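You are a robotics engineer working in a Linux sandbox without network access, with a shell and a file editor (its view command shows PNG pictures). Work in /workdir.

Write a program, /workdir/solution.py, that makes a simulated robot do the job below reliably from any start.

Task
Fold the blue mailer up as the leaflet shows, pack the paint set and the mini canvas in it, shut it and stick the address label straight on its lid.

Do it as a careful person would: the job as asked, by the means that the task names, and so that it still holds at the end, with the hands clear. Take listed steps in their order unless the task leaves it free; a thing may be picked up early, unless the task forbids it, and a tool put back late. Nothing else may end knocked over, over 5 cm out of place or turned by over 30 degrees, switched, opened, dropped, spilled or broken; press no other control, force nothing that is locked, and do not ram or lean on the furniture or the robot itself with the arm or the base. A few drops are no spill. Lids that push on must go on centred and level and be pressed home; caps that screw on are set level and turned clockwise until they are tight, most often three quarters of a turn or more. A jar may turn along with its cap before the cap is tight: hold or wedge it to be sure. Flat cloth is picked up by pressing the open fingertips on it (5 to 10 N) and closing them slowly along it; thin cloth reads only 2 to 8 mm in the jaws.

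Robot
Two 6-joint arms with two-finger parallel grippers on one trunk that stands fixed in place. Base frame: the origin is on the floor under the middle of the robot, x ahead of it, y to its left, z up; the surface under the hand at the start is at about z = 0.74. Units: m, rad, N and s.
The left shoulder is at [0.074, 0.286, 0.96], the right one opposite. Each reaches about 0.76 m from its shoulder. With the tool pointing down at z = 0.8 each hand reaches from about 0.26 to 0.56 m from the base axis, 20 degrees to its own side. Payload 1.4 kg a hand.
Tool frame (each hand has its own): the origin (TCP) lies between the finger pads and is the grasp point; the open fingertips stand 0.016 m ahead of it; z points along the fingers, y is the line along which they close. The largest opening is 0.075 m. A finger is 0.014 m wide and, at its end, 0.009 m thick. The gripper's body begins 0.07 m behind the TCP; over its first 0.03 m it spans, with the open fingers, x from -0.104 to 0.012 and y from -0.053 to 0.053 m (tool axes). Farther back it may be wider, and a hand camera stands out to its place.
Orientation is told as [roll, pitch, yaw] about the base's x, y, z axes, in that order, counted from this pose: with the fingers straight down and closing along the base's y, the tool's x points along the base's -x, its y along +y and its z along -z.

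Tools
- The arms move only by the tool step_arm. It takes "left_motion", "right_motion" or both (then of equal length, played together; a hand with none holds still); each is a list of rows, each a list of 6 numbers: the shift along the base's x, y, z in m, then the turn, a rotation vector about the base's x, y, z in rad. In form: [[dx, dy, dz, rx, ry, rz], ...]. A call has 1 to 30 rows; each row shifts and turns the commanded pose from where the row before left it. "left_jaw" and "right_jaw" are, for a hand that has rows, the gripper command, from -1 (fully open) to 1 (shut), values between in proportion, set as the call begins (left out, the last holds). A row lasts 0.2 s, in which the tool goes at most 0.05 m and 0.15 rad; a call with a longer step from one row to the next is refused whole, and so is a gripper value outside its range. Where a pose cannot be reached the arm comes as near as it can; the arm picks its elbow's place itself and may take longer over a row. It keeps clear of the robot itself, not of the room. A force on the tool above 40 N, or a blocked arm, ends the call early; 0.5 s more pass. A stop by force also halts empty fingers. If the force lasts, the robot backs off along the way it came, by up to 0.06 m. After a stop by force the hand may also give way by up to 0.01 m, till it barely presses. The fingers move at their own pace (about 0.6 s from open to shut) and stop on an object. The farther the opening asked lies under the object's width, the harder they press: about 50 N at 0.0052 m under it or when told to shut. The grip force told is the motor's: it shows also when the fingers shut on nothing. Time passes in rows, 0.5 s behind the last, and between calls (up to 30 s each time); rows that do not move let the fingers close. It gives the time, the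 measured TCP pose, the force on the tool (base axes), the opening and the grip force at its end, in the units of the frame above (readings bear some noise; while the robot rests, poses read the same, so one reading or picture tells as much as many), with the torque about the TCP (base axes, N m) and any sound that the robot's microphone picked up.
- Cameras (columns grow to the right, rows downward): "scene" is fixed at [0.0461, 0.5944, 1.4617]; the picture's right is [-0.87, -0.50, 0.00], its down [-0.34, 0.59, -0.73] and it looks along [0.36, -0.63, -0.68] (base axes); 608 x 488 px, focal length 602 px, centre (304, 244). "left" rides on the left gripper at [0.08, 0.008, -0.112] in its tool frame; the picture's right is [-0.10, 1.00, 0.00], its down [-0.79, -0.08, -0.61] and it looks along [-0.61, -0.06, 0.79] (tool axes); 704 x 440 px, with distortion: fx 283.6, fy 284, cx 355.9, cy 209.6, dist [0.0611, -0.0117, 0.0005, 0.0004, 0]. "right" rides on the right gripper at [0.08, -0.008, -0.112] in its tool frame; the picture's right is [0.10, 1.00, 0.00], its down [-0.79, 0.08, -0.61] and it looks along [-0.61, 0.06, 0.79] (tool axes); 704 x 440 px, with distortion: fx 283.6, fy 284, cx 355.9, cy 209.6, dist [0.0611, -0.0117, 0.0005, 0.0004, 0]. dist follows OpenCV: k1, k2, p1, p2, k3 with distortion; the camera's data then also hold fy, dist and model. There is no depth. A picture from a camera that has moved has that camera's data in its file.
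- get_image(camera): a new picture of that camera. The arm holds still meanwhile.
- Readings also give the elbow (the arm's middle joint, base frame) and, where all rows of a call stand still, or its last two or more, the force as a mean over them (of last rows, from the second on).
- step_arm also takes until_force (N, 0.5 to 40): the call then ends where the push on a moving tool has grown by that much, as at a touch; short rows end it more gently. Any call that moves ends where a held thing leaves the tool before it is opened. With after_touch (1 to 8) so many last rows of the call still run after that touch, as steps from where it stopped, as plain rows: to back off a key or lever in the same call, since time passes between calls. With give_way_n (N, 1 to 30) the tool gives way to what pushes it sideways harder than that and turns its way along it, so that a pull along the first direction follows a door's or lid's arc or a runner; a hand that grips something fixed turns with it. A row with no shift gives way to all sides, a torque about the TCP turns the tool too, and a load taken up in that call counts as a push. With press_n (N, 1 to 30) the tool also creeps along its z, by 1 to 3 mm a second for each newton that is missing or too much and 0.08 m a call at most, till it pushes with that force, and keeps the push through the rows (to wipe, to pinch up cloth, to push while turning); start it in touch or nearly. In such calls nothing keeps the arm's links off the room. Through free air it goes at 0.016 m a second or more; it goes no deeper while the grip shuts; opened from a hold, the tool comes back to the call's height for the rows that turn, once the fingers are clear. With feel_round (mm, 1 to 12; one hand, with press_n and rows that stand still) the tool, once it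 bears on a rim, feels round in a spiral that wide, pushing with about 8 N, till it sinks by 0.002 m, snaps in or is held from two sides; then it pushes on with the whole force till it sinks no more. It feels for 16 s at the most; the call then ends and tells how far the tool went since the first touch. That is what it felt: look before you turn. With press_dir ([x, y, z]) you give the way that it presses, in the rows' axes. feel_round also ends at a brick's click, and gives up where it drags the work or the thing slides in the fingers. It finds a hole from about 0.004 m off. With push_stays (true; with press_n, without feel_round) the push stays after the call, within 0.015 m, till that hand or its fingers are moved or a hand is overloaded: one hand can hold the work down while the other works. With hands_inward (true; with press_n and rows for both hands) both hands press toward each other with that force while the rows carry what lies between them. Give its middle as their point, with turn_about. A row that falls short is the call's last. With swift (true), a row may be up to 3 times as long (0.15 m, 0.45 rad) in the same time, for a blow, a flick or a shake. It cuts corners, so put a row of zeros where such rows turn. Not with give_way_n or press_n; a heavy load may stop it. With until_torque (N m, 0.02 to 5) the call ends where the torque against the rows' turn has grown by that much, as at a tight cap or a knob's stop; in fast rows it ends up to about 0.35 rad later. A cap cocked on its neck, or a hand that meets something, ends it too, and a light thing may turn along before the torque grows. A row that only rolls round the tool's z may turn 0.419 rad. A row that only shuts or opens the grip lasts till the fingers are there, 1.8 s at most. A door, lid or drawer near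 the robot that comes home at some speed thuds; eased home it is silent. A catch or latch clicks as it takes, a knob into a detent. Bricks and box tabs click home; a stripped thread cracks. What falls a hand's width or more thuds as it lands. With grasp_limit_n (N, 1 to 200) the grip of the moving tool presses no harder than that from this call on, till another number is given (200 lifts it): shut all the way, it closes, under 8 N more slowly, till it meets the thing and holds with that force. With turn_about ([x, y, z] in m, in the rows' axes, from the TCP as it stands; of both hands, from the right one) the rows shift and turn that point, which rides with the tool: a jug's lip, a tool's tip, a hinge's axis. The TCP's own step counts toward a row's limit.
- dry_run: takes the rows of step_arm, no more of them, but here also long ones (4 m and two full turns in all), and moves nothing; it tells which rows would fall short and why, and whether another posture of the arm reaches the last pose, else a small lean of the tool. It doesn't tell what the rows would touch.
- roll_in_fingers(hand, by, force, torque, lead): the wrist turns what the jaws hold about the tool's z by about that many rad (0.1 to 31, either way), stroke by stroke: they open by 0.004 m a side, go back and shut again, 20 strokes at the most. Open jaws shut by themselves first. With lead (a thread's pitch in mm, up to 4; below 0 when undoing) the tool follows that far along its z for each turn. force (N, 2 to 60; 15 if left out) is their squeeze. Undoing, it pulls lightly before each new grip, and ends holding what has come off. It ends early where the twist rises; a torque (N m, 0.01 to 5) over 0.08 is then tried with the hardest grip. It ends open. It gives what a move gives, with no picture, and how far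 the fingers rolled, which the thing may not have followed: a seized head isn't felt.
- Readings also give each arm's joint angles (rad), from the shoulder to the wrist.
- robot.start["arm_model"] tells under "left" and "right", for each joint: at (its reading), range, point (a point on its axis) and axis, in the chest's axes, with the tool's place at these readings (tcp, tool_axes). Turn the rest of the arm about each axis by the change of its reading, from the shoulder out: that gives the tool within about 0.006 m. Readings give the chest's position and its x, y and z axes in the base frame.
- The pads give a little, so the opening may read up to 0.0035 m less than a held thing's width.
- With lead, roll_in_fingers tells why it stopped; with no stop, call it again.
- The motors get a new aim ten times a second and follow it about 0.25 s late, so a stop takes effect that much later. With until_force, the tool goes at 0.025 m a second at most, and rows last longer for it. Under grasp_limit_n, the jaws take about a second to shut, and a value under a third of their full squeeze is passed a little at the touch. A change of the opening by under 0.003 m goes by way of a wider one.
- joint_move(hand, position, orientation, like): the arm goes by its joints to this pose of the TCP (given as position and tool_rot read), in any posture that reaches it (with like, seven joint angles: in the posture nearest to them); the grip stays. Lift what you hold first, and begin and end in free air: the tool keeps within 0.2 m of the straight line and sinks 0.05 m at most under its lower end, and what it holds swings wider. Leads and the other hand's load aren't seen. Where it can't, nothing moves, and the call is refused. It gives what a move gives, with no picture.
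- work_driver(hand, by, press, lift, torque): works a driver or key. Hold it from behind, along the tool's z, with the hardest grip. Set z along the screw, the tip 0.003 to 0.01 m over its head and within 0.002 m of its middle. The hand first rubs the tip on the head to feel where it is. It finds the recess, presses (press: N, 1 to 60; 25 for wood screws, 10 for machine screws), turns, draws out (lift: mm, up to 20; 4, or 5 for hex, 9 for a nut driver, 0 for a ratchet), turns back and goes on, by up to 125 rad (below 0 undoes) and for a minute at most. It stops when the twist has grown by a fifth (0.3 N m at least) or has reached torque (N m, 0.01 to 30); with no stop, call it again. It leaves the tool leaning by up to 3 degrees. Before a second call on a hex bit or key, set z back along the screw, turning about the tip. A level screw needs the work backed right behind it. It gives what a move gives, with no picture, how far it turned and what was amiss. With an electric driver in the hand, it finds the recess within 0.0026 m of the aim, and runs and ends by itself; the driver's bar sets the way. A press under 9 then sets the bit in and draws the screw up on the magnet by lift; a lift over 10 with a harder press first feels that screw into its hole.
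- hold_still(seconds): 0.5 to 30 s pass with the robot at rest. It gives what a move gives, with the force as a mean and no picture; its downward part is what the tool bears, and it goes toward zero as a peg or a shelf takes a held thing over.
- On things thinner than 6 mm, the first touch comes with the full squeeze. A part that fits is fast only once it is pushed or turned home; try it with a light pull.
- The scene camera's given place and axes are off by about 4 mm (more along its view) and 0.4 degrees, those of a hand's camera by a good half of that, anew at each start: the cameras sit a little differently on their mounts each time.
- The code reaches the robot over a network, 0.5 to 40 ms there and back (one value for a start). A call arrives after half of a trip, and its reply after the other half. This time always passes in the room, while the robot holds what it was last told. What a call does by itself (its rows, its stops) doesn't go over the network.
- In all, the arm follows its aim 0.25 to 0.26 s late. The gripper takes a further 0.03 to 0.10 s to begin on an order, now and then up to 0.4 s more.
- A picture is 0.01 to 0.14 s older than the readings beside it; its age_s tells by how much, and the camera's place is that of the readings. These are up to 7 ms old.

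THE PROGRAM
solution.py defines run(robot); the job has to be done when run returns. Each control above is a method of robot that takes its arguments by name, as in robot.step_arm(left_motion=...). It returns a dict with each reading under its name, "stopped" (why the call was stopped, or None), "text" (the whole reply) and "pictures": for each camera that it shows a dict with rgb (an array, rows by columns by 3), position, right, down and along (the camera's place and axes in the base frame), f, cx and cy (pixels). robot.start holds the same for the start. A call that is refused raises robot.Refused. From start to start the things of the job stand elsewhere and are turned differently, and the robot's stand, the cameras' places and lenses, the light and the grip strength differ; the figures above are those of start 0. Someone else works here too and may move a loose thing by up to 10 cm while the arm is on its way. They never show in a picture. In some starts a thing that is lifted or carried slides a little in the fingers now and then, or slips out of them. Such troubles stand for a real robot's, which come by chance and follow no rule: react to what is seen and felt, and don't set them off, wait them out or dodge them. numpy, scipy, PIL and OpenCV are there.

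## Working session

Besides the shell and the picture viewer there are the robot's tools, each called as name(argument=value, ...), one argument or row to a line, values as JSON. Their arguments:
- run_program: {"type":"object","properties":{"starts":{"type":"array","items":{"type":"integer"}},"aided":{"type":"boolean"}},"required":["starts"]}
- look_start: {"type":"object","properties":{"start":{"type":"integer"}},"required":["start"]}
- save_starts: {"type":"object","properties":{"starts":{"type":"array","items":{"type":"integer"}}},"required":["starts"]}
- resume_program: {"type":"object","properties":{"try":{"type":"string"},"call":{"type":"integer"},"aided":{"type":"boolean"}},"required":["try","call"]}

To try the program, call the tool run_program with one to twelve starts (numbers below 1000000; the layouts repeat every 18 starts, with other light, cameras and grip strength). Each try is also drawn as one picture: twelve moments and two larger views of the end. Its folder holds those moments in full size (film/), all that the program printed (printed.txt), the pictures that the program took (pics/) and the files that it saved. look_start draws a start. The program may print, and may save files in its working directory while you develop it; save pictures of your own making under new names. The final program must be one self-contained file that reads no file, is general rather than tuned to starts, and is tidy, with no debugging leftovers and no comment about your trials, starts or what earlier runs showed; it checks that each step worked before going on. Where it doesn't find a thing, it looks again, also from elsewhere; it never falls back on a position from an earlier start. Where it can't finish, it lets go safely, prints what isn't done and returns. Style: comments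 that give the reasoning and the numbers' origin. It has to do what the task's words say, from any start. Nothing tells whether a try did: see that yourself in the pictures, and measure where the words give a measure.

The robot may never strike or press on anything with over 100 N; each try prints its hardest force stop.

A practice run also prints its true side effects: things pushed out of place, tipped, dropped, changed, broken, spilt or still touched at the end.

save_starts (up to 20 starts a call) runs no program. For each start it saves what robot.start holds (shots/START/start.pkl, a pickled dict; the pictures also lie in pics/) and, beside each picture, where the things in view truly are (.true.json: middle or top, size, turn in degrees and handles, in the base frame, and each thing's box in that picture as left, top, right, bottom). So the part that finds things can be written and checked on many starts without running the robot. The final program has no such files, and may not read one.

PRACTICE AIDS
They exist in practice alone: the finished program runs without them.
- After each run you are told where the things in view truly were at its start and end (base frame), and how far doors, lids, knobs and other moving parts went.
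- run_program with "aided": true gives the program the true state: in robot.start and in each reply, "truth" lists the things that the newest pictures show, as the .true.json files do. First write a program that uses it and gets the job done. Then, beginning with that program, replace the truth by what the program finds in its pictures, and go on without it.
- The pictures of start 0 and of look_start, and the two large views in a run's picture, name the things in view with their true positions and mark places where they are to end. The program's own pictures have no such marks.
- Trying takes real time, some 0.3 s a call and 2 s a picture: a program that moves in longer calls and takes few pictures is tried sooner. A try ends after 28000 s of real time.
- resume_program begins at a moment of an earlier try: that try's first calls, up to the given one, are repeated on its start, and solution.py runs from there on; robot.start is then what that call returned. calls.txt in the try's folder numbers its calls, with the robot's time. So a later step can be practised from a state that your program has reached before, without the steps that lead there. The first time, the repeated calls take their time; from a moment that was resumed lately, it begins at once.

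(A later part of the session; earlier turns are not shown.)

```bash
cd /workdir; cat build.py b; cat src/kin.py src/blank.py; sed -n 255,320p src/fold.py
```

```text
import sys,pickle,base64
# build.py exp.py [run mark]...
mods=[l.strip() for l in open('src/ORDER')]
s=''.join(open(f'src/{m}.py').read() for m in mods)
s+='\nN0=0\nSTATE=None\n'+open('src/dev.py').read()
for run,mk in zip(sys.argv[2::2],sys.argv[3::2]):
    m=pickle.load(open(f'runs/{run}/marks.pkl','rb'))[mk]
    s+=f"\nif __import__('os').getcwd().endswith('start{run.split('start')[1]}'):\n    STATE=pickle.loads(base64.b64decode({base64.b64encode(pickle.dumps(m))!r}))\n    N0={m['n']}\n"
    print('resume',run,m['n'])
s+=open(sys.argv[1]).read()
compile(s,'solution.py','exec')
open('solution.py','w').write(s)
#!/bin/bash
# b eN [run mark]
e=$1; shift; cat x.py $e.py > /tmp/exp.py; python3 build.py /tmp/exp.py "$@"
import contextlib
import itertools
import math
import re
import time

import cv2
import numpy as np
from scipy import ndimage, optimize, sparse
from scipy.sparse.csgraph import dijkstra
from scipy.spatial import ConvexHull, cKDTree
from scipy.spatial.distance import cdist
from scipy.spatial.transform import Rotation

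EX, EY, EZ = np.eye(3)
HANDS = ("left", "right")
TABLE = 0.740
DOWN = np.diag([-1.0, 1.0, -1.0])   # tool axes (columns) at tool_rot = 0


def unit(v):
    v = np.asarray(v, float)
    return v / np.linalg.norm(v)


def cross(a, b):
    """np.cross for one pair, many times faster."""
    return np.array([a[1] * b[2] - a[2] * b[1], a[2] * b[0] - a[0] * b[2], a[0] * b[1] - a[1] * b[0]])


def dot(a, b):
    return (a * b).sum(-1)


def rot(vec):
    """Rotation matrix of a rotation vector."""
    return cv2.Rodrigues(np.asarray(vec, float))[0]


def rotvec(matrix):
    return Rotation.from_matrix(matrix).as_rotvec()


def wrap(angle):
    return (angle + np.pi) % (2 * np.pi) - np.pi


def pose(position=(0, 0, 0), axes=None):
    T = np.eye(4)
    T[:3, 3] = position
    if axes is not None:
        T[:3, :3] = axes
    return T


def inv(T):
    return pose(-T[:3, :3].T @ T[:3, 3], T[:3, :3].T)


def apply(T, points):
    return np.asarray(points, float) @ T[:3, :3].T + T[:3, 3]


def turn_about(point, axis, angle):
    R = rot(np.asarray(axis, float) * angle)
    return pose(point - R @ point, R)


def between(A, B, s):
    """The pose a share s of the way from A to B."""
    turn = rotvec(B[:3, :3] @ A[:3, :3].T)
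    return pose(A[:3, 3] + s * (B[:3, 3] - A[:3, 3]), rot(s * turn) @ A[:3, :3])


def shifted(T, shift):
    return pose(T[:3, 3] + shift, T[:3, :3])


def nudged(T, step):
    """T moved by a shift and a rotation vector in its own axes."""
    return T @ pose(step[:3], rot(step[3:]))


def on_table(x, y, yaw):
    return pose([x, y, TABLE], rot(yaw * EZ))


def yaw_of(T):
    return math.atan2(T[1, 0], T[0, 0])


def least_squares(errors, x, step, scale=None, rounds=4):
    """Gauss-Newton from x. Errors far beyond scale count little. Gives x, its errors and its information."""
    x = np.array(x, float)
    for _ in range(rounds):
        e = errors(x)
        J = np.array([(errors(x + d) - e) / step for d in step * np.eye(len(x))]).T
        change = np.zeros(len(x))
        for k in range(1 if scale is None else 4):
            weight = np.ones(len(e)) if k == 0 else 1 / (1 + ((e + J @ change) / scale) ** 2)
            information = (J.T * weight) @ J + 1e-9 * np.eye(len(x))
            change = -np.linalg.solve(information, (J.T * weight) @ e)
        x += change
    return x, errors(x), information


def read_pose(reply, hand):
    R = Rotation.from_euler("xyz", reply[hand + "_tool_rot"]).as_matrix() @ DOWN
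    return pose(reply[hand + "_position"], R)


class Kinematics:
    """One arm, from robot.start["arm_model"]; the unused third joint is left out."""
    JOINTS = [0, 1, 3, 4, 5, 6]
    # From the model: where the last two axes cross (tool axes), and the three links in the arm's plane.
    WRIST = np.array([-0.044, 0.0, -0.1663])
    UPPER_ARM, FOREARM, WRIST_LINK = 0.264, 0.2523, 0.074

    def __init__(self, start, hand):
        m = start["arm_model"][hand]
        chest = np.asarray(start["chest position"], float)
        self.at = np.array(m["at"])[self.JOINTS]
        self.range = np.array(m["range"])[self.JOINTS]
        self.points = np.array(m["point"])[self.JOINTS] + chest
        self.axes = np.array([unit(m["axis"][j]) for j in self.JOINTS])
        R = np.array(m["tool_axes"], float).T
        self.tool = pose(m["tcp"] + chest, Rotation.from_matrix(R).as_matrix())
        self.zero, _, outward = self.layout(self.tool)
        self.sense = np.sign([self.axes[0, 2], 1, 1, 1, self.axes[4] @ outward, self.axes[5] @ R[:, 2]])

    def forward(self, q):
        """Tool pose, and a point on and the direction of each joint's axis."""
        T, points, axes = np.eye(4), [], []
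        for p, a, d in zip(self.points, self.axes, q - self.at):
            points.append(apply(T, p))
            axes.append(T[:3, :3] @ a)
            T = T @ turn_about(p, a, d)
        return T @ self.tool, np.array(points), np.array(axes)

    def jacobian(self, q):
        T, points, axes = self.forward(q)
        return T, np.vstack([np.cross(axes, T[:3, 3] - points).T, axes.T])

    def layout(self, T):
        """The arm for tool poses, elbow up: its bends (NaN if too far), its joints' places, the fifth axis."""
        x, z = T[..., :3, 0], T[..., :3, 2]
        wrist = T[..., :3, :3] @ self.WRIST + T[..., :3, 3]
        away = wrist - self.points[0]
        heading = np.arctan2(away[..., 1], away[..., 0])
        radial = np.stack([np.cos(heading), np.sin(heading), 0 * heading], -1)
        normal = np.cross(EZ, radial)
        outward = np.cross(z, normal)
        outward /= np.linalg.norm(outward, axis=-1, keepdims=True) + 1e-12
        pitch_joint = wrist + self.WRIST_LINK * np.cross(outward, normal)
        span = pitch_joint - self.points[0] - 0.02 * radial - 0.041 * EZ
        length, rise = np.linalg.norm(span, axis=-1), np.arctan2(span[..., 2], dot(span, radial))
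        a, b = self.UPPER_ARM, self.FOREARM
        length = np.where((length < a + b) & (length > a - b), length, np.nan)
        upper = rise + np.arccos((length ** 2 + a ** 2 - b ** 2) / (2 * length * a))
        fore = rise - np.arccos((length ** 2 + b ** 2 - a ** 2) / (2 * length * b))
        pitch = np.arctan2(outward[..., 2], dot(outward, radial))
        roll = np.arctan2(dot(np.cross(x, outward), z), -dot(x, outward))
        bends = np.stack([heading, -upper, upper - fore, fore - pitch, np.arcsin(dot(z, normal)), roll], -1)
        elbow = pitch_joint - b * np.nan_to_num(np.cos(fore)[..., None] * radial + np.sin(fore)[..., None] * EZ)
        return bends, (wrist, pitch_joint, elbow), outward

    def posture(self, T):
        """Joint angles for tool poses; the ranges aren't enforced."""
        return self.at + self.sense * (self.layout(T)[0] - self.zero)

    def margin(self, q):
        """Distance of the nearest joint from its end (rad); below 0 is out of range."""
        # The robot doesn't follow a command with a nearly straight elbow, so that range counts as shorter.
        ends = np.minimum(q - self.range[:, 0], self.range[:, 1] - q).min(-1)
        return np.nan_to_num(np.minimum(ends, q[..., 2] - 0.52), nan=-1)

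    def shape(self, T, hand, upper_arm=False):
        """Balls that cover the hand, the wrist's motors and the forearm; only the other arm can meet the upper arm."""
        _, (wrist, pitch_joint, elbow), outward = self.layout(T)
        centres = [wrist + 0.064 * outward] + [pitch_joint + s * (elbow - pitch_joint) for s in np.linspace(0, 1, 6)]
        centres += [elbow + s * (self.points[0] + 0.041 * EZ - elbow) for s in (0, 0.2, 0.4, 0.6, 0.8) if upper_arm]
        centres = np.stack(centres, -2)
        # The radii include the margin that the robot keeps between its arms.
        radii = np.broadcast_to(np.c_[[0.042, 0.045] + [0.036] * 5 + [0.045] * 5 * upper_arm], centres.shape[:-1] + (1,))
        return np.concatenate([placed(T, hand), np.concatenate([centres, radii], -1)], -2)


CARD = 0.003
# The right half of the blank's outline (mm): x along the floor, y towards the lid.
HALF_OUTLINE = np.array([
    (0, -98), (7, -101), (10, -108.2), (85, -108.2), (88, -105.6), (105.6, -104.4), (131, -89.8), (131, -55),
    (128, -52), (131, -50.3), (149.4, -50.3), (149.4, -46), (154, -46), (212, -43), (212, -9), (215, -7),
    (215, 7), (212, 9), (212, 43), (154, 46), (149.4, 46), (149.4, 50.3), (131, 50.3), (128, 52), (131, 55),
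    (131, 89.8), (105.6, 104.4), (88, 105.6), (85, 108.2), (79, 109.5), (90, 113.2), (103, 121.2), (116, 134.3),
    (128, 150), (128, 177.4), (79.8, 195.4), (79.4, 202.5), (73.6, 203), (73.7, 235), (71, 243), (66.3, 249.3),
    (59.6, 253.5), (52, 255.3), (0, 255.3)]) / 1000
OUTLINE = np.vstack([HALF_OUTLINE, (HALF_OUTLINE * [-1, 1])[-2:0:-1]])


def box_corners(u0, u1, v0, v1):
    return [(u0, v0), (u1, v0), (u1, v1), (u0, v1)]


def edge_points(polygon, step=0.004, shortest=0.012):
    """Points along a counter-clockwise polygon, clear of its corners, and their outward normals."""
    points, normals = [], []
    for a, b in zip(polygon, np.roll(polygon, -1, 0)):
        length = np.linalg.norm(b - a)
        if length >= shortest:
            t = (b - a) / length
            for s in np.linspace(0.003, length - 0.003, int((length - 0.006) / step) + 1):
                points.append([*(a + t * s), 0])
                normals.append([t[1], -t[0], 0])
    return np.array(points), np.array(normals)


RIM, RIM_NORMALS = edge_points(OUTLINE)


def match_rim(camera, T, blank, reach):
    """Where the flat blank's rim shows against the table, up to reach pixels from where it is expected.

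    Gives the rim's points (blank frame), the pixels found and the direction in which each was sought.
    """
    normals = RIM_NORMALS @ blank[:3, :3].T
    # Where the cut face is turned to the camera, its lower edge borders on the table.
    facing = ((T[:3, 3] - apply(blank, RIM)) * normals).sum(1) > 0
    local = RIM + np.where(facing, 0, CARD)[:, None] * EZ
    points = apply(blank, local)
    p = camera.project(points, T)
    t = camera.project(points + 0.001 * np.cross(EZ, normals), T) - p
    n = np.c_[t[:, 1], -t[:, 0]]
    n /= np.linalg.norm(n, axis=1)[:, None] + 1e-9
    n *= np.sign(((camera.project(points + 0.001 * normals, T) - p) * n).sum(1))[:, None]
    s = np.arange(-reach - 4, reach + 4.01, 0.5)
    pixels = p[:, None] + s[None, :, None] * n[:, None]
    blue, chroma = sample(camera.blue, pixels), sample(camera.chroma, pixels)
    good = (blue[:, :-16] > 0.22) & (blue[:, 16:] < -0.03) & camera.inside(pixels[:, 8:-8], 4)
    drop = (chroma[:, 6:-10] - chroma[:, 10:-6]) * good
    best = np.argmax(drop * (1 - 0.3 * np.abs(s[8:-8]) / reach), 1)
    ok = good[np.arange(len(best)), best]
    window = best[:, None] + np.arange(2, 15)
    weight = np.maximum(-np.diff(np.take_along_axis(chroma, window, 1)), 0) ** 2
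    offset = (weight * (s[window][:, :-1] + 0.25)).sum(1) / (weight.sum(1) + 1e-6)
    return local[ok], (p + offset[:, None] * n)[ok], n[ok]


def card_evidence(camera):
    """+1 where the picture shows blue card, -1 where it shows the table, else 0."""
    return camera.shows("card") - camera.shows("wood")


def table_map(camera, image, cell, corner, shape, z=TABLE):
    """An image as seen from straight above; rows run along x, columns along y."""
    points = np.dstack([*(np.indices(shape) * cell + np.reshape(corner, (2, 1, 1))), np.full(shape, z)])
    pixels = camera.project(points)
    seen = camera.inside(pixels) & ((points - camera.T[:3, 3]) @ camera.T[:3, 2] > 0.05)
    return (sample(image, pixels).T * seen.T).T


def mosaic(cameras, images, cell, corner, shape, z):
    """The mean of some images as seen from above; near and steep views count most."""
    points = np.dstack([*(np.indices(shape) * cell + np.reshape(corner, (2, 1, 1))), np.full(shape, z)])
    total, weights = 0, 1e-9
    for camera, image in zip(cameras, images):
        sharpness = (camera.T[2, 3] - z) * camera.f[0] ** 2 / np.linalg.norm(points - camera.T[:3, 3], axis=-1) ** 3
        total = total + np.abs(sharpness) * table_map(camera, image, cell, corner, shape, z)
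        weights = weights + np.abs(sharpness) * table_map(camera, np.float32(1 - camera.hidden), cell, corner, shape, z)
    return total / weights


def match_outlines(layers, cell, corner, band, turn):
    """The place on the table where some outlines best fit their maps of evidence, and how well (0 to 1)."""
    half = math.ceil(max(np.linalg.norm(outline, axis=1).max() for outline, _ in layers) / cell) + band
    best = (0.0, None)
    for yaw in np.radians(np.arange(0, 360, turn)):
        score = 0
        for outline, evidence in layers:
            inside = np.zeros((2 * half + 1,) * 2, np.uint8)
            corners = (outline @ rot(yaw * EZ)[:2, :2].T / cell + half)[:, ::-1]
            cv2.fillPoly(inside, [np.round(corners * 16).astype(np.int32)], 1, shift=4)
            # Evidence inside the outline counts for it, evidence in a band round it against it.
            around = cv2.dilate(inside, np.ones((2 * band + 1,) * 2)) - inside
            template = (inside / inside.sum() - around / around.sum()) / 2 / len(layers)
            score = score + cv2.filter2D(np.float32(evidence), -1, template, borderType=cv2.BORDER_CONSTANT)
        at = np.unravel_index(score.argmax(), score.shape)
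        if score[at] > best[0]:
            best = (score[at], on_table(*(corner + np.array(at) * cell), yaw))
    return best[1], best[0]


def find_blank(cameras):
    """The flat blank's pose to within a centimetre or two, and how well it fits."""
    cell, corner = 0.006, np.array([-0.1, -0.6])
    evidence = sum(table_map(c, card_evidence(c), cell, corner, (160, 200)) for c in cameras)
    return match_outlines([(OUTLINE, np.clip(evidence, -1, 1))], cell, corner, 4, 3)


GRID = np.array([(x, y, 0) for x in np.arange(-0.24, 0.24, 0.01) for y in np.arange(-0.14, 0.29, 0.01)])
GRID_SIGN = np.array([cv2.pointPolygonTest(OUTLINE.astype(np.float32), (x, y), False) for x, y, _ in GRID])


def locate_camera(camera, blank, doubt):
    """The camera's pose against the flat blank, with its covariance; None if too little of the rim shows.

    The pose that the camera comes with may be off by doubt (rad).
    """
    evidence = cv2.GaussianBlur(card_evidence(camera), (0, 0), 2)
    points = apply(blank, GRID)

    def overlap(T):
        pixels = camera.project(points, T)
        return (sample(evidence, pixels) * camera.inside(pixels)) @ GRID_SIGN

    T = camera.T
    for span in (doubt, doubt / 3):
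        turns = itertools.product(np.linspace(-span, span, 7), np.linspace(-span, span, 7), (-span / 2, 0, span / 2))
        T = max((T @ pose(axes=rot(turn)) for turn in turns), key=overlap)
    for reach in (14, 9, 5, 3, 2):
        local, pixels, normals = match_rim(camera, T, blank, reach)
        if len(local) < 60:
            return None
        # The seventh unknown is how far blur makes the card seem to spread (pixels).
        x, errors, information = least_squares(
            lambda x: np.r_[((camera.project(apply(blank, local), nudged(T, x[:6])) - pixels) * normals).sum(1) + x[6],
                            8 * (x[6] + 0.55)], np.zeros(7), 1e-6, reach / 5, 2)
        T = nudged(T, x[:6])
    if np.median(np.abs(errors)) > 0.6:
        return None
    # The rim's errors go together along each edge, so a pixel each; the rest is the joints' play.
    return inv(blank) @ T, np.linalg.inv(information)[:6, :6] + np.diag([0.0003] * 3 + [0.001] * 3) ** 2
        G = m.grasping("lid", u, self.GRIP, flip, tilt)
        return [G, shifted(G, m.at("tuck", u, 255) - m.at("lid", u, self.GRIP) - 0.02 * G[:3, 2])]

    def on_lid(self, m, angle, u, flip, tilt):
        return self.pushed(m, angle).grasping("lid", u, self.GRIP, flip, tilt)

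    def run(self, bench, arm, way, holder, hold):
        rig, m = bench.rig, bench.mailer
        u, *how = way.how
        wall, depth = 0.0592, self.GRIP / 1000 - 0.1082

        def on_flap(back, tuck):
            return m.folded({"back": back, "lid": 0, "tuck": tuck}).grasping("tuck", u, self.PINCH, *how)

        def tips():
            return apply(inv(m.crease("back")), tip_of(arm.now()))[[0, 2]]

        def wall_angle():
            bend = math.acos(np.clip((tips() @ tips() - wall ** 2 - depth ** 2) / (2 * wall * depth), -1, 1))
            return math.degrees(math.atan2(*tips()[::-1]) + math.atan2(depth * math.sin(bend), wall + depth * math.cos(bend)))

        def sunk(angle):
            """The wall's angle by the fingertips' height alone; the lid gives by 6 degrees between the pads."""
            slope = math.radians(self.pushed(m, angle).slope("lid") - 6)
            return 180 - math.degrees(math.asin(np.clip((tips()[1] - depth * math.sin(slope)) / wall, 0, 1)))

        def aim(angle, straight_down=False):
            """With the load that the two creases put on the hand, and a push that keeps the floor from tipping."""
            now = self.pushed(m, angle)
            twist = crease_moment(0.157, -now.angles["lid"])
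            normal = now.way("back", 0, 0, 1)
            push = 0.65 * (crease_moment(0.17, angle) + twist) / wall
            push = push * EZ / normal[2] if straight_down else push * normal - 4 * now.way("back", 0, 1, 0)
            return arm.loaded(self.on_lid(m, angle, u, *how), push, now.at("lid", u, 108.2), 0.7 * twist * now.way("lid", -1, 0, 0))

        bench.press(holder, hold, 21)
        bench.travel(arm, m.T @ way.poses[0], self.opening if self.begun(m) else 0.032)
        rig.move({arm: m.T @ way.poses[1]}, speed=0.05)
        rig.grip({arm: 0}, grasp_limit_n=200)
        if not self.begun(m):
            rig.move({arm: [on_flap(*key) for key in self.LIFT]}, speed=0.1)
            # The grip is changed where wall and lid stay by themselves, or a fingertip would catch in the flap's crease.
            rig.move({arm: [on_flap(60, 8), on_flap(38, 18)]}, speed=0.1)
            rig.grip({arm: 0.04})
            rig.move({arm: self.on_lid(m, 38, u, *how)}, speed=0.06)
            rig.grip({arm: 0})
        if arm.opening < 0.001:
            raise Trouble("the jaws missed the lid")
        angle = 122
        rig.move({arm: [aim(a) for a in (55, 70, 85, 100, 112, angle) if a > m.angles["back"]]}, speed=0.06)
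        for _ in range(4):
            if wall_angle() < self.FREE - 2:
                angle = min(angle + 0.9 * (self.FREE - wall_angle()), 145)
                rig.move({arm: [aim(angle)] * 2}, speed=0.06)
        rig.move({arm: aim(self.FREE + 2, straight_down=True)}, speed=0.06)
        bench.let_go(holder)
        bench.mailer = self.pushed(m, self.FREE + 4)
        bench.park(holder)
        angle = self.GOAL - 6
        try:
            rig.move({arm: [aim(a, straight_down=True) for a in np.linspace(self.FREE + 8, angle, 3)]}, speed=0.06)
            for _ in range(4):
                if sunk(angle) < self.GOAL - 2 and arm.force[2] < 28:
                    angle = min(angle + self.GOAL - sunk(angle), angle + 8, 180)
                    rig.move({arm: [aim(angle, straight_down=True)] * 2}, speed=0.06)
        except Trouble:
```

```bash
cd /workdir; cat src/mailer.py src/sight.py
```

```text
def make_panels():
    """name: (parent, a point on the crease, the way from the crease into the panel, outline), on the flat blank (m).

    The sizes were measured on pictures of the blank. A name's second part is the side: 1 right, -1 left.
    """
    tuck = [(73.6, 203), (73.7, 235), (71, 243), (66.3, 249.3), (59.6, 253.5), (52, 255.3)]
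    front = [(85, -49), (85, -108.2), (10, -108.2), (7, -101)]
    table = {"floor": (None, (0, 0), (0, 1), box_corners(-88.4, 88.4, -49, 49)),
             "front": ("floor", (0, -49), (0, -1), [(-u, v) for u, v in front] + [(0, -98)] + front[::-1]),
             "back": ("floor", (0, 49), (0, 1), box_corners(-85, 85, 49, 108.2)),
             "lid": ("back", (0, 108.2), (0, 1), box_corners(-78.5, 78.5, 108.2, 203)),
             "tuck": ("lid", (0, 203), (0, 1), tuck + [(-u, v) for u, v in tuck[::-1]])}
    ear = [(85, 52), (128, 52), (131, 55), (131, 89.8), (105.6, 104.4), (85, 105.6)]
    wing = [(77, 109.5), (90, 113.2), (103, 121.2), (116, 134.3), (128, 150), (128, 177.4), (77, 196)]
    for s in (1, -1):
        sides = {"front ear": ("front", 85, [(u, -v) for u, v in ear[::-1]]),
                 "back ear": ("back", 85, ear),
                 "wing": ("lid", 77, wing),
                 "outer": ("floor", 88.4, box_corners(88.4, 147.3, -50.3, 50.3)),
                 "top": (("outer", s), 147.3, box_corners(147.3, 154.1, -46, 46)),
                 "inner": (("top", s), 154.1, [(154.1, -46), (212, -43), (212, 43), (154.1, 46)])}
        for name, (parent, crease, outline) in sides.items():
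            table[name, s] = (parent, (s * crease, 0), (s, 0), [(s * u, v) for u, v in outline[::s]])
    return {name: (parent, np.array([*at, 500 * CARD]) / 1000, np.array([*way, 0.0]), np.array(outline) / 1000)
            for name, (parent, at, way, outline) in table.items()}


def hull_sides(outline):
    corners = outline[ConvexHull(outline).vertices]
    along = np.roll(corners, -1, 0) - corners
    normals = np.c_[along[:, 1], -along[:, 0]] / np.linalg.norm(along, axis=1)[:, None]
    return normals, dot(normals, corners)


def along_outline(outline, step):
    points = [np.linspace(a, b, int(np.linalg.norm(b - a) / step) + 1, endpoint=False)
              for a, b in zip(outline, np.roll(outline, -1, 0))]
    return np.pad(np.vstack(points), ((0, 0), (0, 1)), constant_values=CARD / 2)


HEIGHT = 62   # mm, of the side walls
PANELS = make_panels()
SIDES = {name: hull_sides(panel[3]) for name, panel in PANELS.items()}
EDGES = {name: along_outline(panel[3], 0.025) for name, panel in PANELS.items()}


class Mailer:
    """Where the floor lies and how far each crease is folded (degrees; 0 flat, 90 as in the shut box)."""

    def __init__(self, T, angles=None):
        self.T = T
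        self.angles = {name: 0.0 for name in PANELS} | (angles or {})
        self.frames = {"floor": T}

    def folded(self, angles):
        return Mailer(self.T, self.angles | angles)

    def shut(self):
        return self.folded({name: 90 for name in ("front", "back", "lid", "tuck", ("wing", 1), ("wing", -1))})

    def moved(self, T):
        return Mailer(on_table(*T[:2, 3], yaw_of(T)), self.angles)

    def own(self):
        """The same in its own frame."""
        return Mailer(np.eye(4), self.angles)

    def frame(self, name):
        """The pose that takes a panel's points from the flat blank to where they are now."""
        if name not in self.frames:
            parent, at, way, _ = PANELS[name]
            self.frames[name] = self.frame(parent) @ turn_about(at, cross(way, EZ), math.radians(self.angles[name]))
        return self.frames[name]

    def slope(self, name):
        """A panel's angle with those of the parallel creases before it."""
        parent, _, way, _ = PANELS[name]
        return self.angles[name] + (self.slope(parent) if parent != "floor" and way @ PANELS[parent][2] > 0 else 0)

    def locked(self, side):
        return self.slope(("inner", side)) > 263

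    def at(self, name, u, v, w=1.5):
        """A point given in mm on the flat blank; w is 0 on the outer face and 3 on the inner."""
        return apply(self.frame(name), np.array([u, v, w]) / 1000)

    def way(self, name, u, v, w):
        return self.frame(name)[:3, :3] @ unit([u, v, w])

    def crease(self, name, along=0):
        """A frame on a panel's crease, fixed to its parent: x outward, y along the crease, z to the inner face."""
        parent, at, way, outline = PANELS[name]
        side = cross(EZ, way)
        return self.frame(parent) @ pose(at + along / 1000 * np.abs(side), np.c_[way, side, EZ])

    def gap(self, balls, skip=()):
        """The distance between some balls and the panels; a little short off their corners."""
        gaps = []
        for name in PANELS:
            if name not in skip:
                p = apply(inv(self.frame(name)), balls[..., :3])
                normals, offsets = SIDES[name]
                beside = np.maximum((p[..., :2] @ normals.T - offsets).max(-1), 0)
                gaps.append((np.hypot(beside, p[..., 2] - CARD / 2) - CARD / 2 - balls[..., 3]).min(-1))
        return np.min(gaps, 0)

    def rims(self):
        """Points along the edges of all panels, as balls."""
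        points = np.vstack([apply(self.frame(name), EDGES[name]) for name in PANELS])
        return np.c_[points, np.zeros(len(points))]

    def touching(self, name, u, v, axes, face=-1, level=False):
        """The tool pose with the shut fingers at (u, v) and just on a panel's outer (-1) or inner (1) face."""
        F = self.frame(name)
        T = with_tip(self.at(name, u, v, 1.5 + 1.5 * face), axes)
        p = apply(inv(F) @ T, FINGER_EDGES)
        outline = PANELS[name][3]
        over = ((p[:, :2] >= outline.min(0)) & (p[:, :2] <= outline.max(0))).all(1)
        depth = (CARD / 2 - face * (p[over, 2] - CARD / 2)).max()
        away = F[:3, 2] * [1, 1, not level]
        return shifted(T, face * depth * away / (away @ away))

    def grasping(self, name, u, v, flip, tilt=0):
        """The tool pose with the jaws across a panel, coming over its free edge, tilted in the panel's plane."""
        F = self.frame(name)[:3, :3]
        return tool(self.at(name, u, v), -F @ rot(math.radians(tilt) * EZ) @ PANELS[name][2], flip * F[:, 2])

    def leaning(self, toward, lean, facing):
        """Tool axes: the fingers' flat side faces one way, then the wrist leans toward another (degrees from u)."""
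        axis = rot(math.radians(toward) * EZ) @ EY
        return self.T[:3, :3] @ rot(math.radians(lean) * axis) @ rot(math.radians(facing - 180) * EZ) @ DOWN


def crease_moment(length, angle, most=0):
    """What a crease pushes back with (N m) at this angle, when it has been folded that far or to most before."""
    # Measured: the card keeps 0.565 of every degree beyond 13, and springs with 3 N m a radian and metre.
    return 3.0 * length * math.radians(angle - 0.565 * max(0, max(angle, most) - 13))


NAMES = list(PANELS)
PARENTS = [NAMES.index(parent or "floor") for parent, *_ in PANELS.values()]
HINGES = np.array([np.pad(np.c_[K, -K @ at], ((0, 1), (0, 0))) for _, at, way, _ in PANELS.values()
                   for K in [np.cross(np.eye(3), cross(way, EZ))]])
HULLS = [np.c_[outline[ConvexHull(outline).vertices], [(CARD / 2, 0)] * len(SIDES[name][0])]
         for name, (*_, outline) in PANELS.items()]
# How far each kind of crease may be folded when no hand touches it (degrees).
RANGES = {"front": (0, 130), "back": (0, 130), "lid": (-100, 105), "tuck": (-10, 130), "wing": (0, 130),
          "front ear": (-60, 125), "back ear": (-60, 125), "outer": (0, 96), "top": (0, 105), "inner": (0, 105),
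          "floor": (0, 0)}
LIMITS = np.array([RANGES[name if isinstance(name, str) else name[0]] for name in NAMES], float).T


def edge_marks():
    """Points 6 mm apart round the panels, with the way along the edge, their panel and their crease (0 if cut)."""
    marks = []
    for k, (name, (*_, outline)) in enumerate(PANELS.items()):
        for point, normal in zip(*edge_points(outline, 0.006, 0.007)) if name[0] != "top" else ():
            on = [j for j, (other, (parent, at, way, _)) in enumerate(PANELS.items())
                  if j and name in (other, parent) and abs((point - at) @ way) < 0.002]
            marks.append((np.r_[point[:2], CARD / 2, 1], np.r_[cross(EZ, normal), 0], k, max(on, default=0)))
    return map(np.array, zip(*marks))


MARKS, MARK_WAYS, MARK_PANEL, MARK_CREASE = edge_marks()


def state_of(m):
    """The mailer as numbers: x and y (mm), its turn and the angle of each crease (degrees)."""
    return np.r_[1000 * m.T[:2, 3], math.degrees(yaw_of(m.T)), [m.angles[name] for name in NAMES]]


def mailer_of(state):
    return Mailer(on_table(*state[:2] / 1000, math.radians(state[2])), dict(zip(NAMES, state[3:].tolist())))


def floors_of(states):
    floors = np.tile(pose(TABLE * EZ), (len(states), 1, 1))
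    floors[:, :3, :3] = Rotation.from_rotvec(states[:, 2:3] * EZ, degrees=True).as_matrix()
    floors[:, :2, 3] = states[:, :2] / 1000
    return floors


def frames_of(states):
    """Mailer.frame for all panels of many states at once."""
    turn = np.radians(states[:, 3:, None, None])
    frames = np.eye(4) + np.sin(turn) * HINGES + (1 - np.cos(turn)) * (HINGES @ HINGES)
    for k, parent in enumerate(PARENTS):
        frames[:, k] = frames[:, parent] @ frames[:, k] if k else floors_of(states)
    return frames


def marks_seen(eye, focal, states, rays=np.zeros((0, 3))):
    """The marks of some states as seen from a point: their places, ways and weights; and which rays meet a panel."""
    frames = frames_of(states)
    own = frames[:, MARK_PANEL, :3]
    points, normals = np.einsum("hnij,nj->hni", own, MARKS) - eye, own[..., 2]
    # The blue ends at the edge of the nearer face; the cut is brown.
    face = -np.sign(dot(points, normals))[..., None]
    points, ways = points + face * CARD / 2 * normals, face * np.einsum("hnij,nj->hni", own, MARK_WAYS)
    tested = np.float32(np.concatenate([points, np.broadcast_to(rays, (len(points), *rays.shape))], 1).swapaxes(1, 2))
    behind = np.zeros(tested.shape[::2], bool)
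    for F, hull in zip(frames.swapaxes(0, 1), HULLS):
        corners = placed(F, hull)[..., :3] - eye
        depth = dot(corners[:, :1], F[:, None, :3, 2])
        planes = np.concatenate([F[:, None, :3, 2], np.cross(corners, np.roll(corners, -1, 1))], 1)
        sides = np.float32(np.sign(depth)[..., None] * planes) @ tested
        behind |= (sides[:, 0] > np.abs(depth) + 0.001) & (sides[:, 1:].min(1) > 0)
    # Both panels have marks on a crease, which shows only when it is folded.
    weights = np.where(MARK_CREASE > 0, np.clip((np.abs(states[:, 3 + MARK_CREASE]) - 15) / 40, 0, 0.5), 1)
    weights *= ~behind[:, :len(MARKS)] * np.sqrt(1 - dot(points, ways) ** 2 / dot(points, points))
    # A panel that is seen from its edge shows no blue: at 0.05 m across, it has to span some pixels.
    weights *= np.minimum(1, 0.05 * focal / 6 * np.abs(dot(points, normals)) / dot(points, points))
    return points + eye, ways, weights, behind[:, len(MARKS):]


def image_edges(image, low, high):
    """The edges' pixels, and for each the direction in which the image falls."""
    gx, gy = (cv2.Sobel(image, cv2.CV_32F, dx, 1 - dx) / 8 for dx in (1, 0))
    on = cv2.Canny(np.int16(1000 * gx), np.int16(1000 * gy), 1000 * low, 1000 * high, L2gradient=True) > 0
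    return on, np.arctan2(-gy, -gx)


class Sight:
    """What one picture says about the mailer: where edges run that face each way, and where card or table shows."""
    WAYS = 16

    def __init__(self, camera, near):
        self.camera, self.calibrated = camera, camera.T
        self.nudge(np.zeros(6))
        card = cv2.GaussianBlur(np.clip((camera.blue - 0.14) / 0.16, 0, 1), (0, 0), 1.0)
        free = cv2.dilate(camera.hidden, np.ones((5, 5))) == 0
        rim, outward = image_edges(card, 0.06, 0.12)
        # Where card lies before card, only its shade changes, and it may do so either way.
        shade = np.log(camera.rgb[..., 2] + np.float32(12))
        fold, darker = image_edges(cv2.GaussianBlur(shade, (0, 0), 1.2) - 0.8 * cv2.GaussianBlur(shade, (0, 0), 3), 0.012, 0.018)
        fold &= free & (cv2.erode(card, np.ones((3, 3))) > 0.9)
        ways = np.float32(np.arange(self.WAYS) * 2 * np.pi / self.WAYS)
        edges = [rim & free & (np.cos(outward - way) > 0.92) for way in ways]
        edges += [fold & (np.abs(np.cos(darker - way)) > 0.92) for way in ways[:self.WAYS // 2]]
        self.distance = np.minimum([cv2.distanceTransform(np.uint8(~on), cv2.DIST_L2, 3) for on in edges], 999)
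        evidence = card_evidence(camera)
        # Grey may be a part of the robot that hides the card, so nothing is expected there.
        self.known = np.pad((cv2.blur(np.abs(evidence), (7, 7)) > 0.3)[2:-2, 2:-2], 2) & free
        depth = np.linalg.norm(near - self.eye)
        pixels = np.moveaxis(np.indices(card.shape)[::-1], 0, -1)
        step = max(2, round(0.009 * camera.f[0] / depth))
        pixels = pixels[::step, ::step][evidence[::step, ::step] != 0]
        rays = camera.rays(pixels) if len(pixels) else np.zeros((0, 3))
        wanted = np.linalg.norm(np.cross(rays, near - self.eye), axis=1) < 0.27 * np.linalg.norm(rays, axis=1)
        self.rays, self.votes = 5 * rays[wanted] @ camera.T[:3, :3], evidence[pixels[wanted, 1], pixels[wanted, 0]]

    def nudge(self, step):
        """Sets the camera off from its calibrated pose by a shift and a turn (base axes)."""
        self.step, self.eye = step, self.calibrated[:3, 3] + step[:3]
        self.camera.T = pose(self.eye, rot(step[3:]) @ self.calibrated[:3, :3])

    def expects(self, states):
        """The marks of some states, and how much more card than table their panels cover."""
        *marks, covered = marks_seen(self.eye, self.camera.f[0], states, self.rays @ self.camera.T[:3, :3].T)
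        return *marks, covered @ self.votes

    def projected(self, points, ways):
        """The marks' pixels, the directions out of their panels there, and the pixels to a millimetre."""
        pixels = self.camera.project(points)
        along = self.camera.project(points + 0.001 * ways) - pixels
        depth = (points - self.eye) @ self.camera.T[:3, 2]
        return pixels, np.arctan2(along[..., 0], -along[..., 1]), 0.001 * self.camera.f[0] / np.maximum(depth, 0.03)

    def looked_up(self, pixels, outward):
        """For each pixel the distance to an edge that faces its way, and whether the picture tells anything there."""
        column, row = (np.clip(pixels[..., k] + 0.5, 0, self.known.shape[1 - k] - 1).astype(int) for k in (0, 1))
        way = np.round(outward * self.WAYS / (2 * np.pi)).astype(int) % self.WAYS
        return self.distance[way, row, column], self.distance[self.WAYS + way % (self.WAYS // 2), row, column], self.known[row, column]

    def matches(self, points, ways, slack):
        """How well each mark lies on an edge, give or take slack (mm), from 0 to 1, and whether it could be seen."""
        pixels, outward, scale = self.projected(points, ways)
        rim, fold, known = self.looked_up(pixels, outward)
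        rim, fold = (np.exp(-0.5 * distance ** 2 / (1 + (slack * scale) ** 2)) for distance in (rim, fold))
        return known * np.maximum(rim, 0.7 * fold), known

    def partners(self, state, reach):
        """The marks that have an edge within reach (mm): which they are, their faces, its pixel, the way to it."""
        points, ways, weights, _ = (a[0] for a in self.expects(state[None]))
        pixels, outward, scale = self.projected(points, ways)
        normals = np.c_[np.cos(outward), np.sin(outward)]
        steps = np.linspace(-1, 1, 25) * (1.5 + reach * scale[:, None])
        rim, fold, known = self.looked_up(pixels[:, None] + steps[..., None] * normals[:, None], outward[:, None])
        distance = np.minimum(rim, fold + 0.4)
        best = np.arange(len(steps)), (distance + 0.15 * np.abs(steps)).argmin(1)
        ok = (weights > 0.2) & known[best] & (distance[best] < 1.5)
        local = np.einsum("nij,nj->ni", np.linalg.inv(frames_of(state[None])[0])[MARK_PANEL], np.c_[points, np.ones(len(points))])
        # The errors go together along an edge, so each mark counts little: as if it were 2 mm or 1.5 pixels off.
        weighted = normals * (weights / np.hypot(1.5, 2 * scale))[:, None]
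        return MARK_PANEL[ok], local[ok], (pixels + steps[best][:, None] * normals)[ok], weighted[ok]


class Fit:
    """The mailer's state that best explains some pictures, from what was expected and which creases were worked on."""
    MISS = 0.35   # what a mark without an edge costs, against 1 for one that has it
    # How far a hand's camera and the fixed one are off their calibrated poses (m, rad), from fits on many pictures.
    PLAY = np.repeat([(0.002, 0.007), (0.001, 0.0012)], 3, 1)

    def __init__(self, sights, expected, loose, wide=False):
        self.sights, self.expected = sights, state_of(expected)
        self.loose = np.array([name in loose for name in NAMES])
        self.state, self.lead = self.expected.copy(), np.full(len(NAMES), np.inf)
        for sight in sights:
            sight.nudge(np.zeros(6))
        if wide:
            self.place(16, 10, 9, 10)
        self.place(7 if wide else 11, 3, 3, 1)
        self.refine()
        for _ in range(3 if wide else 2):
            for group in GROUPS:
                if (self.loose | self.amiss())[group].any():
                    self.scan(group)
            self.refine()
            if not self.amiss().any():
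                break
        self.mailer, self.score = mailer_of(self.state), self.scores(self.state[None], 2.5)[0]
        # Right fits miss about a third as many marks as they find, wrong ones more than they find.
        self.misfit = (self.missed.sum() + 20) / (self.found.sum() + 1)

    def amiss(self):
        """The panels whose edges are mostly not where they should be."""
        return self.missed > 4 + self.found

    def open_questions(self):
        """The panels of which another picture is wanted."""
        unsure = self.amiss() | (self.lead < 5)
        unsure[0] = self.misfit > 0.65 or (self.error[:3] > [2.2, 2.2, 0.6]).any()
        return [name for name, wanted in zip(NAMES, unsure) if wanted]

    def scores(self, states, slack):
        out = []
        for part in np.array_split(states, len(states) // 40 + 1):
            score = 0
            for sight in self.sights:
                points, ways, weights, covered = sight.expects(part)
                match, known = sight.matches(points, ways, slack)
                score = score + dot(weights, match - self.MISS * known) + 0.5 * covered
            out.append(score - 1e4 * np.maximum(0, TABLE - 0.008 - points[..., 2].min(1)))
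        return np.concatenate(out)

    def place(self, shift, shifts, turn, turns):
        """Tries the mailer, folded as it is, so many steps (mm) and turns (degrees) to each side."""
        moves = np.array(list(itertools.product(*[shift * np.arange(-shifts, shifts + 1)] * 2, turn * np.arange(-turns, turns + 1))))
        floors = floors_of(self.state[:3] + moves) @ inv(floors_of(self.state[None])[0])
        score, trust = -2 * np.log1p(dot(moves, moves) / 100), np.where(self.loose, 0.4, 1)
        for k, parent in enumerate(PARENTS):
            trust[k] = min(trust[k], trust[parent])
        for sight in self.sights:
            points, ways, weights, _ = (a[0] for a in sight.expects(self.state[None]))
            some, weights = np.flatnonzero(weights > 0.4)[::3], weights * trust[MARK_PANEL]
            for part in np.array_split(np.arange(len(moves)), len(moves) // 500 + 1):
                turned = floors[part, :3, :3].swapaxes(1, 2)
                match, known = sight.matches(points[some] @ turned + floors[part, None, :3, 3], ways[some] @ turned, shift / 2)
                score[part] += 3 * (match - self.MISS * known) @ weights[some]
        self.state[:3] += moves[score.argmax()]

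    def scan(self, group):
        """Tries all angles of a crease, or of two that move each other."""
        axes = [np.r_[self.state[3 + k], np.arange(LIMITS[0, k], LIMITS[1, k], 5 if len(group) == 1 else 9)] for k in group[:2]]
        if len(group) == 3:
            axes[1] = np.r_[self.state[3 + np.array(group[1:])].sum(), np.arange(0, 200, 9)]
        angles = np.array(list(itertools.product(*axes)))
        if len(group) == 3:
            # The strip on top of a side wall is too narrow to tell its two creases apart; they about share the bend.
            angles = np.c_[angles[:, 0], angles[:, 1:] * [0.52, 0.48]]
            angles[0] = self.state[3 + np.array(group)]
            # Unless the outer wall is up and holds it, the inner one springs back.
            angles = angles[(angles[:, 0] > 70) | (angles[:, 1:].sum(1) < 135)]
        states = np.tile(self.state, (len(angles), 1))
        states[:, 3 + np.array(group)] = angles
        change = np.where(self.loose[group], 0.1, 1) * (angles - self.expected[3 + np.array(group)])
        score = self.scores(states, 2.5 if len(group) == 1 else 4) - 3.5 * np.log1p(dot(change, change) / 50)
        self.state = states[score.argmax()]
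        others = np.abs(np.cumsum(angles - angles[score.argmax()], 1)).max(1) > 20
        self.lead[group] = score.max() - score[others].max()

    def refine(self):
        """Fits all numbers at once, and lets each camera move by what its calibration leaves open."""
        start, size = self.state.copy(), len(self.state)
        spread = np.r_[10, 10, 3, np.where(self.loose, 12, np.where(start[3:] % 90 == 0, 1, 4))]
        spread = np.concatenate([spread] + [self.PLAY[int(sight.camera.arm is None)] for sight in self.sights])
        z = np.r_[0 * start, np.ravel([sight.step for sight in self.sights])] / spread
        for reach in (7, 4, 2.5):
            tried = (z + np.r_[np.zeros((1, len(z))), 0.01 * np.eye(len(z))]) * spread
            frames, errors = frames_of(start + tried[:, :size]), []
            for k, sight in enumerate(self.sights):
                sight.nudge(tried[0, size + 6 * k:size + 6 * k + 6])
                panel, local, pixels, normals = sight.partners(start + tried[0, :size], reach)
                points = np.einsum("hnij,nj->hni", frames[:, panel, :3], local) - sight.eye
                shift, turn = np.split((tried - tried[0])[:, None, size + 6 * k:size + 6 * k + 6], 2, -1)
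                errors.append(dot(sight.camera.project(sight.eye + points - shift - np.cross(turn, points)) - pixels, normals))
            errors = np.concatenate(errors, 1)
            e, J, change = errors[0], (errors[1:] - errors[0]).T / 0.01, 0 * z
            for scale in np.array([0.3, 0.2, 0.15, 0.15]) * reach:
                weighted = J.T / (1 + ((e + J @ change) / scale) ** 2)
                information = weighted @ J + np.eye(len(z))
                change = -np.linalg.solve(information, weighted @ e + z)
            z += change
        self.state = start + (z * spread)[:size]
        self.state[3:] = np.clip(self.state[3:], *LIMITS)
        for side in (1, -1):
            # Walls that lie this close together can't be told from locked ones.
            wall = 3 + np.array([NAMES.index((part, side)) for part in ("outer", "top", "inner")])
            if self.state[wall[0]] > 82 and self.state[wall].sum() > 250:
                self.state[wall] = 90
        self.error = (np.sqrt(np.diag(np.linalg.inv(information))) * spread)[:size]
        self.found, self.missed = np.zeros((2, len(NAMES)))
        for sight, step in zip(self.sights, (z * spread)[size:].reshape(-1, 6)):
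            sight.nudge(step)
            points, ways, weights, _ = sight.expects(self.state[None])
            match, known = sight.matches(points, ways, 2.5)
            self.found += np.bincount(MARK_PANEL, (weights * match)[0], len(NAMES))
            self.missed += np.bincount(MARK_PANEL, (weights * (known - match))[0], len(NAMES))


# The creases in the order in which they move each other.
GROUPS = [[NAMES.index(name) for name in group] for group in [["back", "lid"], ["front"], ["tuck"]] + [
    [(part, side) for part in parts] for parts in (("outer", "top", "inner"), ["wing"], ["front ear"], ["back ear"]) for side in (1, -1)]]
```

```bash
cd /workdir && ls && cat src/ORDER && cat build.py && cat b && wc -l src/*.py && cat src/dev.py
```

```text
b
body.py
build.py
cal0.py
cal3.py
closeups.pkl
dr.py
draw.py
e20.py
e21.py
e22.py
e23.py
e24.py
e25.py
e26.py
e27.py
e28.py
e29.py
e30.py
e31.py
e32.py
e33.py
e34.py
e35.py
e36.py
e37.py
e38.py
e39.py
e40.py
e41.py
e42.py
e43.py
e44.py
e45.py
e46.py
e47.py
e48.py
e49.py
e50.py
e51.py
e52.py
e53.py
e54.py
e55.py
f
fix_003_start0.pkl
fix_003_start7.pkl
fs.py
g
geo0.py
guard.py
hit.py
l
lg.py
lk.py
maps.py
mock.py
o
old
pics
pv.py
r1.py
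r2.py
r3.py
r4.py
r5.py
r6.py
r7.py
r8.py
reach.py
replay.py
rooms
rp.py
runs
rv.py
s7.py
shots
solution.py
src
st.py
start0
stiff.py
stops.py
sv.py
t1.py
t10.py
t11.py
t12.py
t13.py
t14.py
t15.py
t16.py
t17.py
t18.py
t19.py
t2.py
t20.py
t21.py
t22.py
t23.py
t24.py
t25.py
t26.py
t27.py
t28.py
t29.py
t3.py
t30.py
t31.py
t32.py
t33.py
t34.py
t35.py
t36.py
t37.py
t38.py
t39.py
t4.py
t40.py
t41.py
t5.py
t6.py
t7.py
t7all.sh
t7all.txt
t8.py
t9.py
tab.py
tr.py
ts.py
util.py
v0.py
v1.py
v2.py
v3.py
v4.py
v5.py
v6.py
v7.py
x.py
x_085.py
x_old.py
z.png
kin
see
hand
arm
blank
things
survey
mailer
sight
plan
bench
fold
pack
job
import sys,pickle,base64
# build.py exp.py [run mark]...
mods=[l.strip() for l in open('src/ORDER')]
s=''.join(open(f'src/{m}.py').read() for m in mods)
s+='\nN0=0\nSTATE=None\n'+open('src/dev.py').read()
for run,mk in zip(sys.argv[2::2],sys.argv[3::2]):
    m=pickle.load(open(f'runs/{run}/marks.pkl','rb'))[mk]
    s+=f"\nif __import__('os').getcwd().endswith('start{run.split('start')[1]}'):\n    STATE=pickle.loads(base64.b64decode({base64.b64encode(pickle.dumps(m))!r}))\n    N0={m['n']}\n"
    print('resume',run,m['n'])
s+=open(sys.argv[1]).read()
compile(s,'solution.py','exec')
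open('solution.py','w').write(s)
#!/bin/bash
# b eN [run mark]
e=$1; shift; cat x.py $e.py > /tmp/exp.py; python3 build.py /tmp/exp.py "$@"
   237 src/arm.py
   446 src/bench.py
   146 src/blank.py
    38 src/dev.py
   580 src/fold.py
    99 src/hand.py
    44 src/job.py
   185 src/kin.py
   139 src/mailer.py
   322 src/pack.py
   332 src/plan.py
    83 src/see.py
   286 src/sight.py
   117 src/survey.py
    98 src/things.py
  3152 total


import pickle,base64,builtins,traceback
np.set_printoptions(precision=2,suppress=True,linewidth=200)
_out=open('out.txt','w')
def print(*a): builtins.print(*a,file=_out,flush=True)
class Rec:
    """development only: records all replies"""
    def __init__(s, robot):
        s.r=robot; s.start=robot.start; s.Refused=robot.Refused; s.log=[('start',{},robot.start)]; s.n=N0; s.truth={}; s.marks={}; s.last={}
        s.see(robot.start)
    def see(s,r):
        for t in r.get('truth',[]): s.truth[t['name']]=dict(t,n=s.n)
    def __getattr__(s,name):
        f=getattr(s.r,name)
        def g(**k):
            s.n+=1; r=f(**k); s.see(r)
            rr=dict(r,n=s.n)
            if 'pictures' in rr:
                rr['pictures']={c:dict(p,rgb=s.keep(p['rgb'])) for c,p in rr['pictures'].items()}
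            s.log.append((name,k,rr)); return r
        return g
    def keep(s,rgb):
        name=f'p{s.n}.png'; cv2.imwrite(name,np.asarray(rgb),[cv2.IMWRITE_PNG_COMPRESSION,1]); return name
    def angles(s):
        return ' '.join(f"{''.join(w[0] for w in n[12:].split())}={t['now']:.0f}" for n,t in sorted(s.truth.items()) if 'now' in t and t['n']==s.n and abs(t['now']-s.last.get(n,0))>1.5 and not s.last.update({n:t['now']}))
    def save(s): pickle.dump(s.log,open('log.pkl','wb')); pickle.dump(LOOKS,open('looks.pkl','wb'))
def mark(rig,name,**extra):
    r=rig.robot; d={h:{k:v for k,v in a.__dict__.items() if k!='kin'} for h,a in rig.arms.items()}
    r.marks[name]=dict(n=r.n,arms=d,kin={h:a.kin.__dict__ for h,a in rig.arms.items()},extra=extra,scene=rig.scene)
    r.marks[name]=pickle.loads(pickle.dumps(r.marks[name]))
    pickle.dump(r.marks,open('marks.pkl','wb')); print('== mark',name,r.n)
job=run
def run(robot):
    rec=Rec(robot)
    try: job(rec)
    except Exception: print(traceback.format_exc()); builtins.print('EXC')
    finally: rec.save()
```

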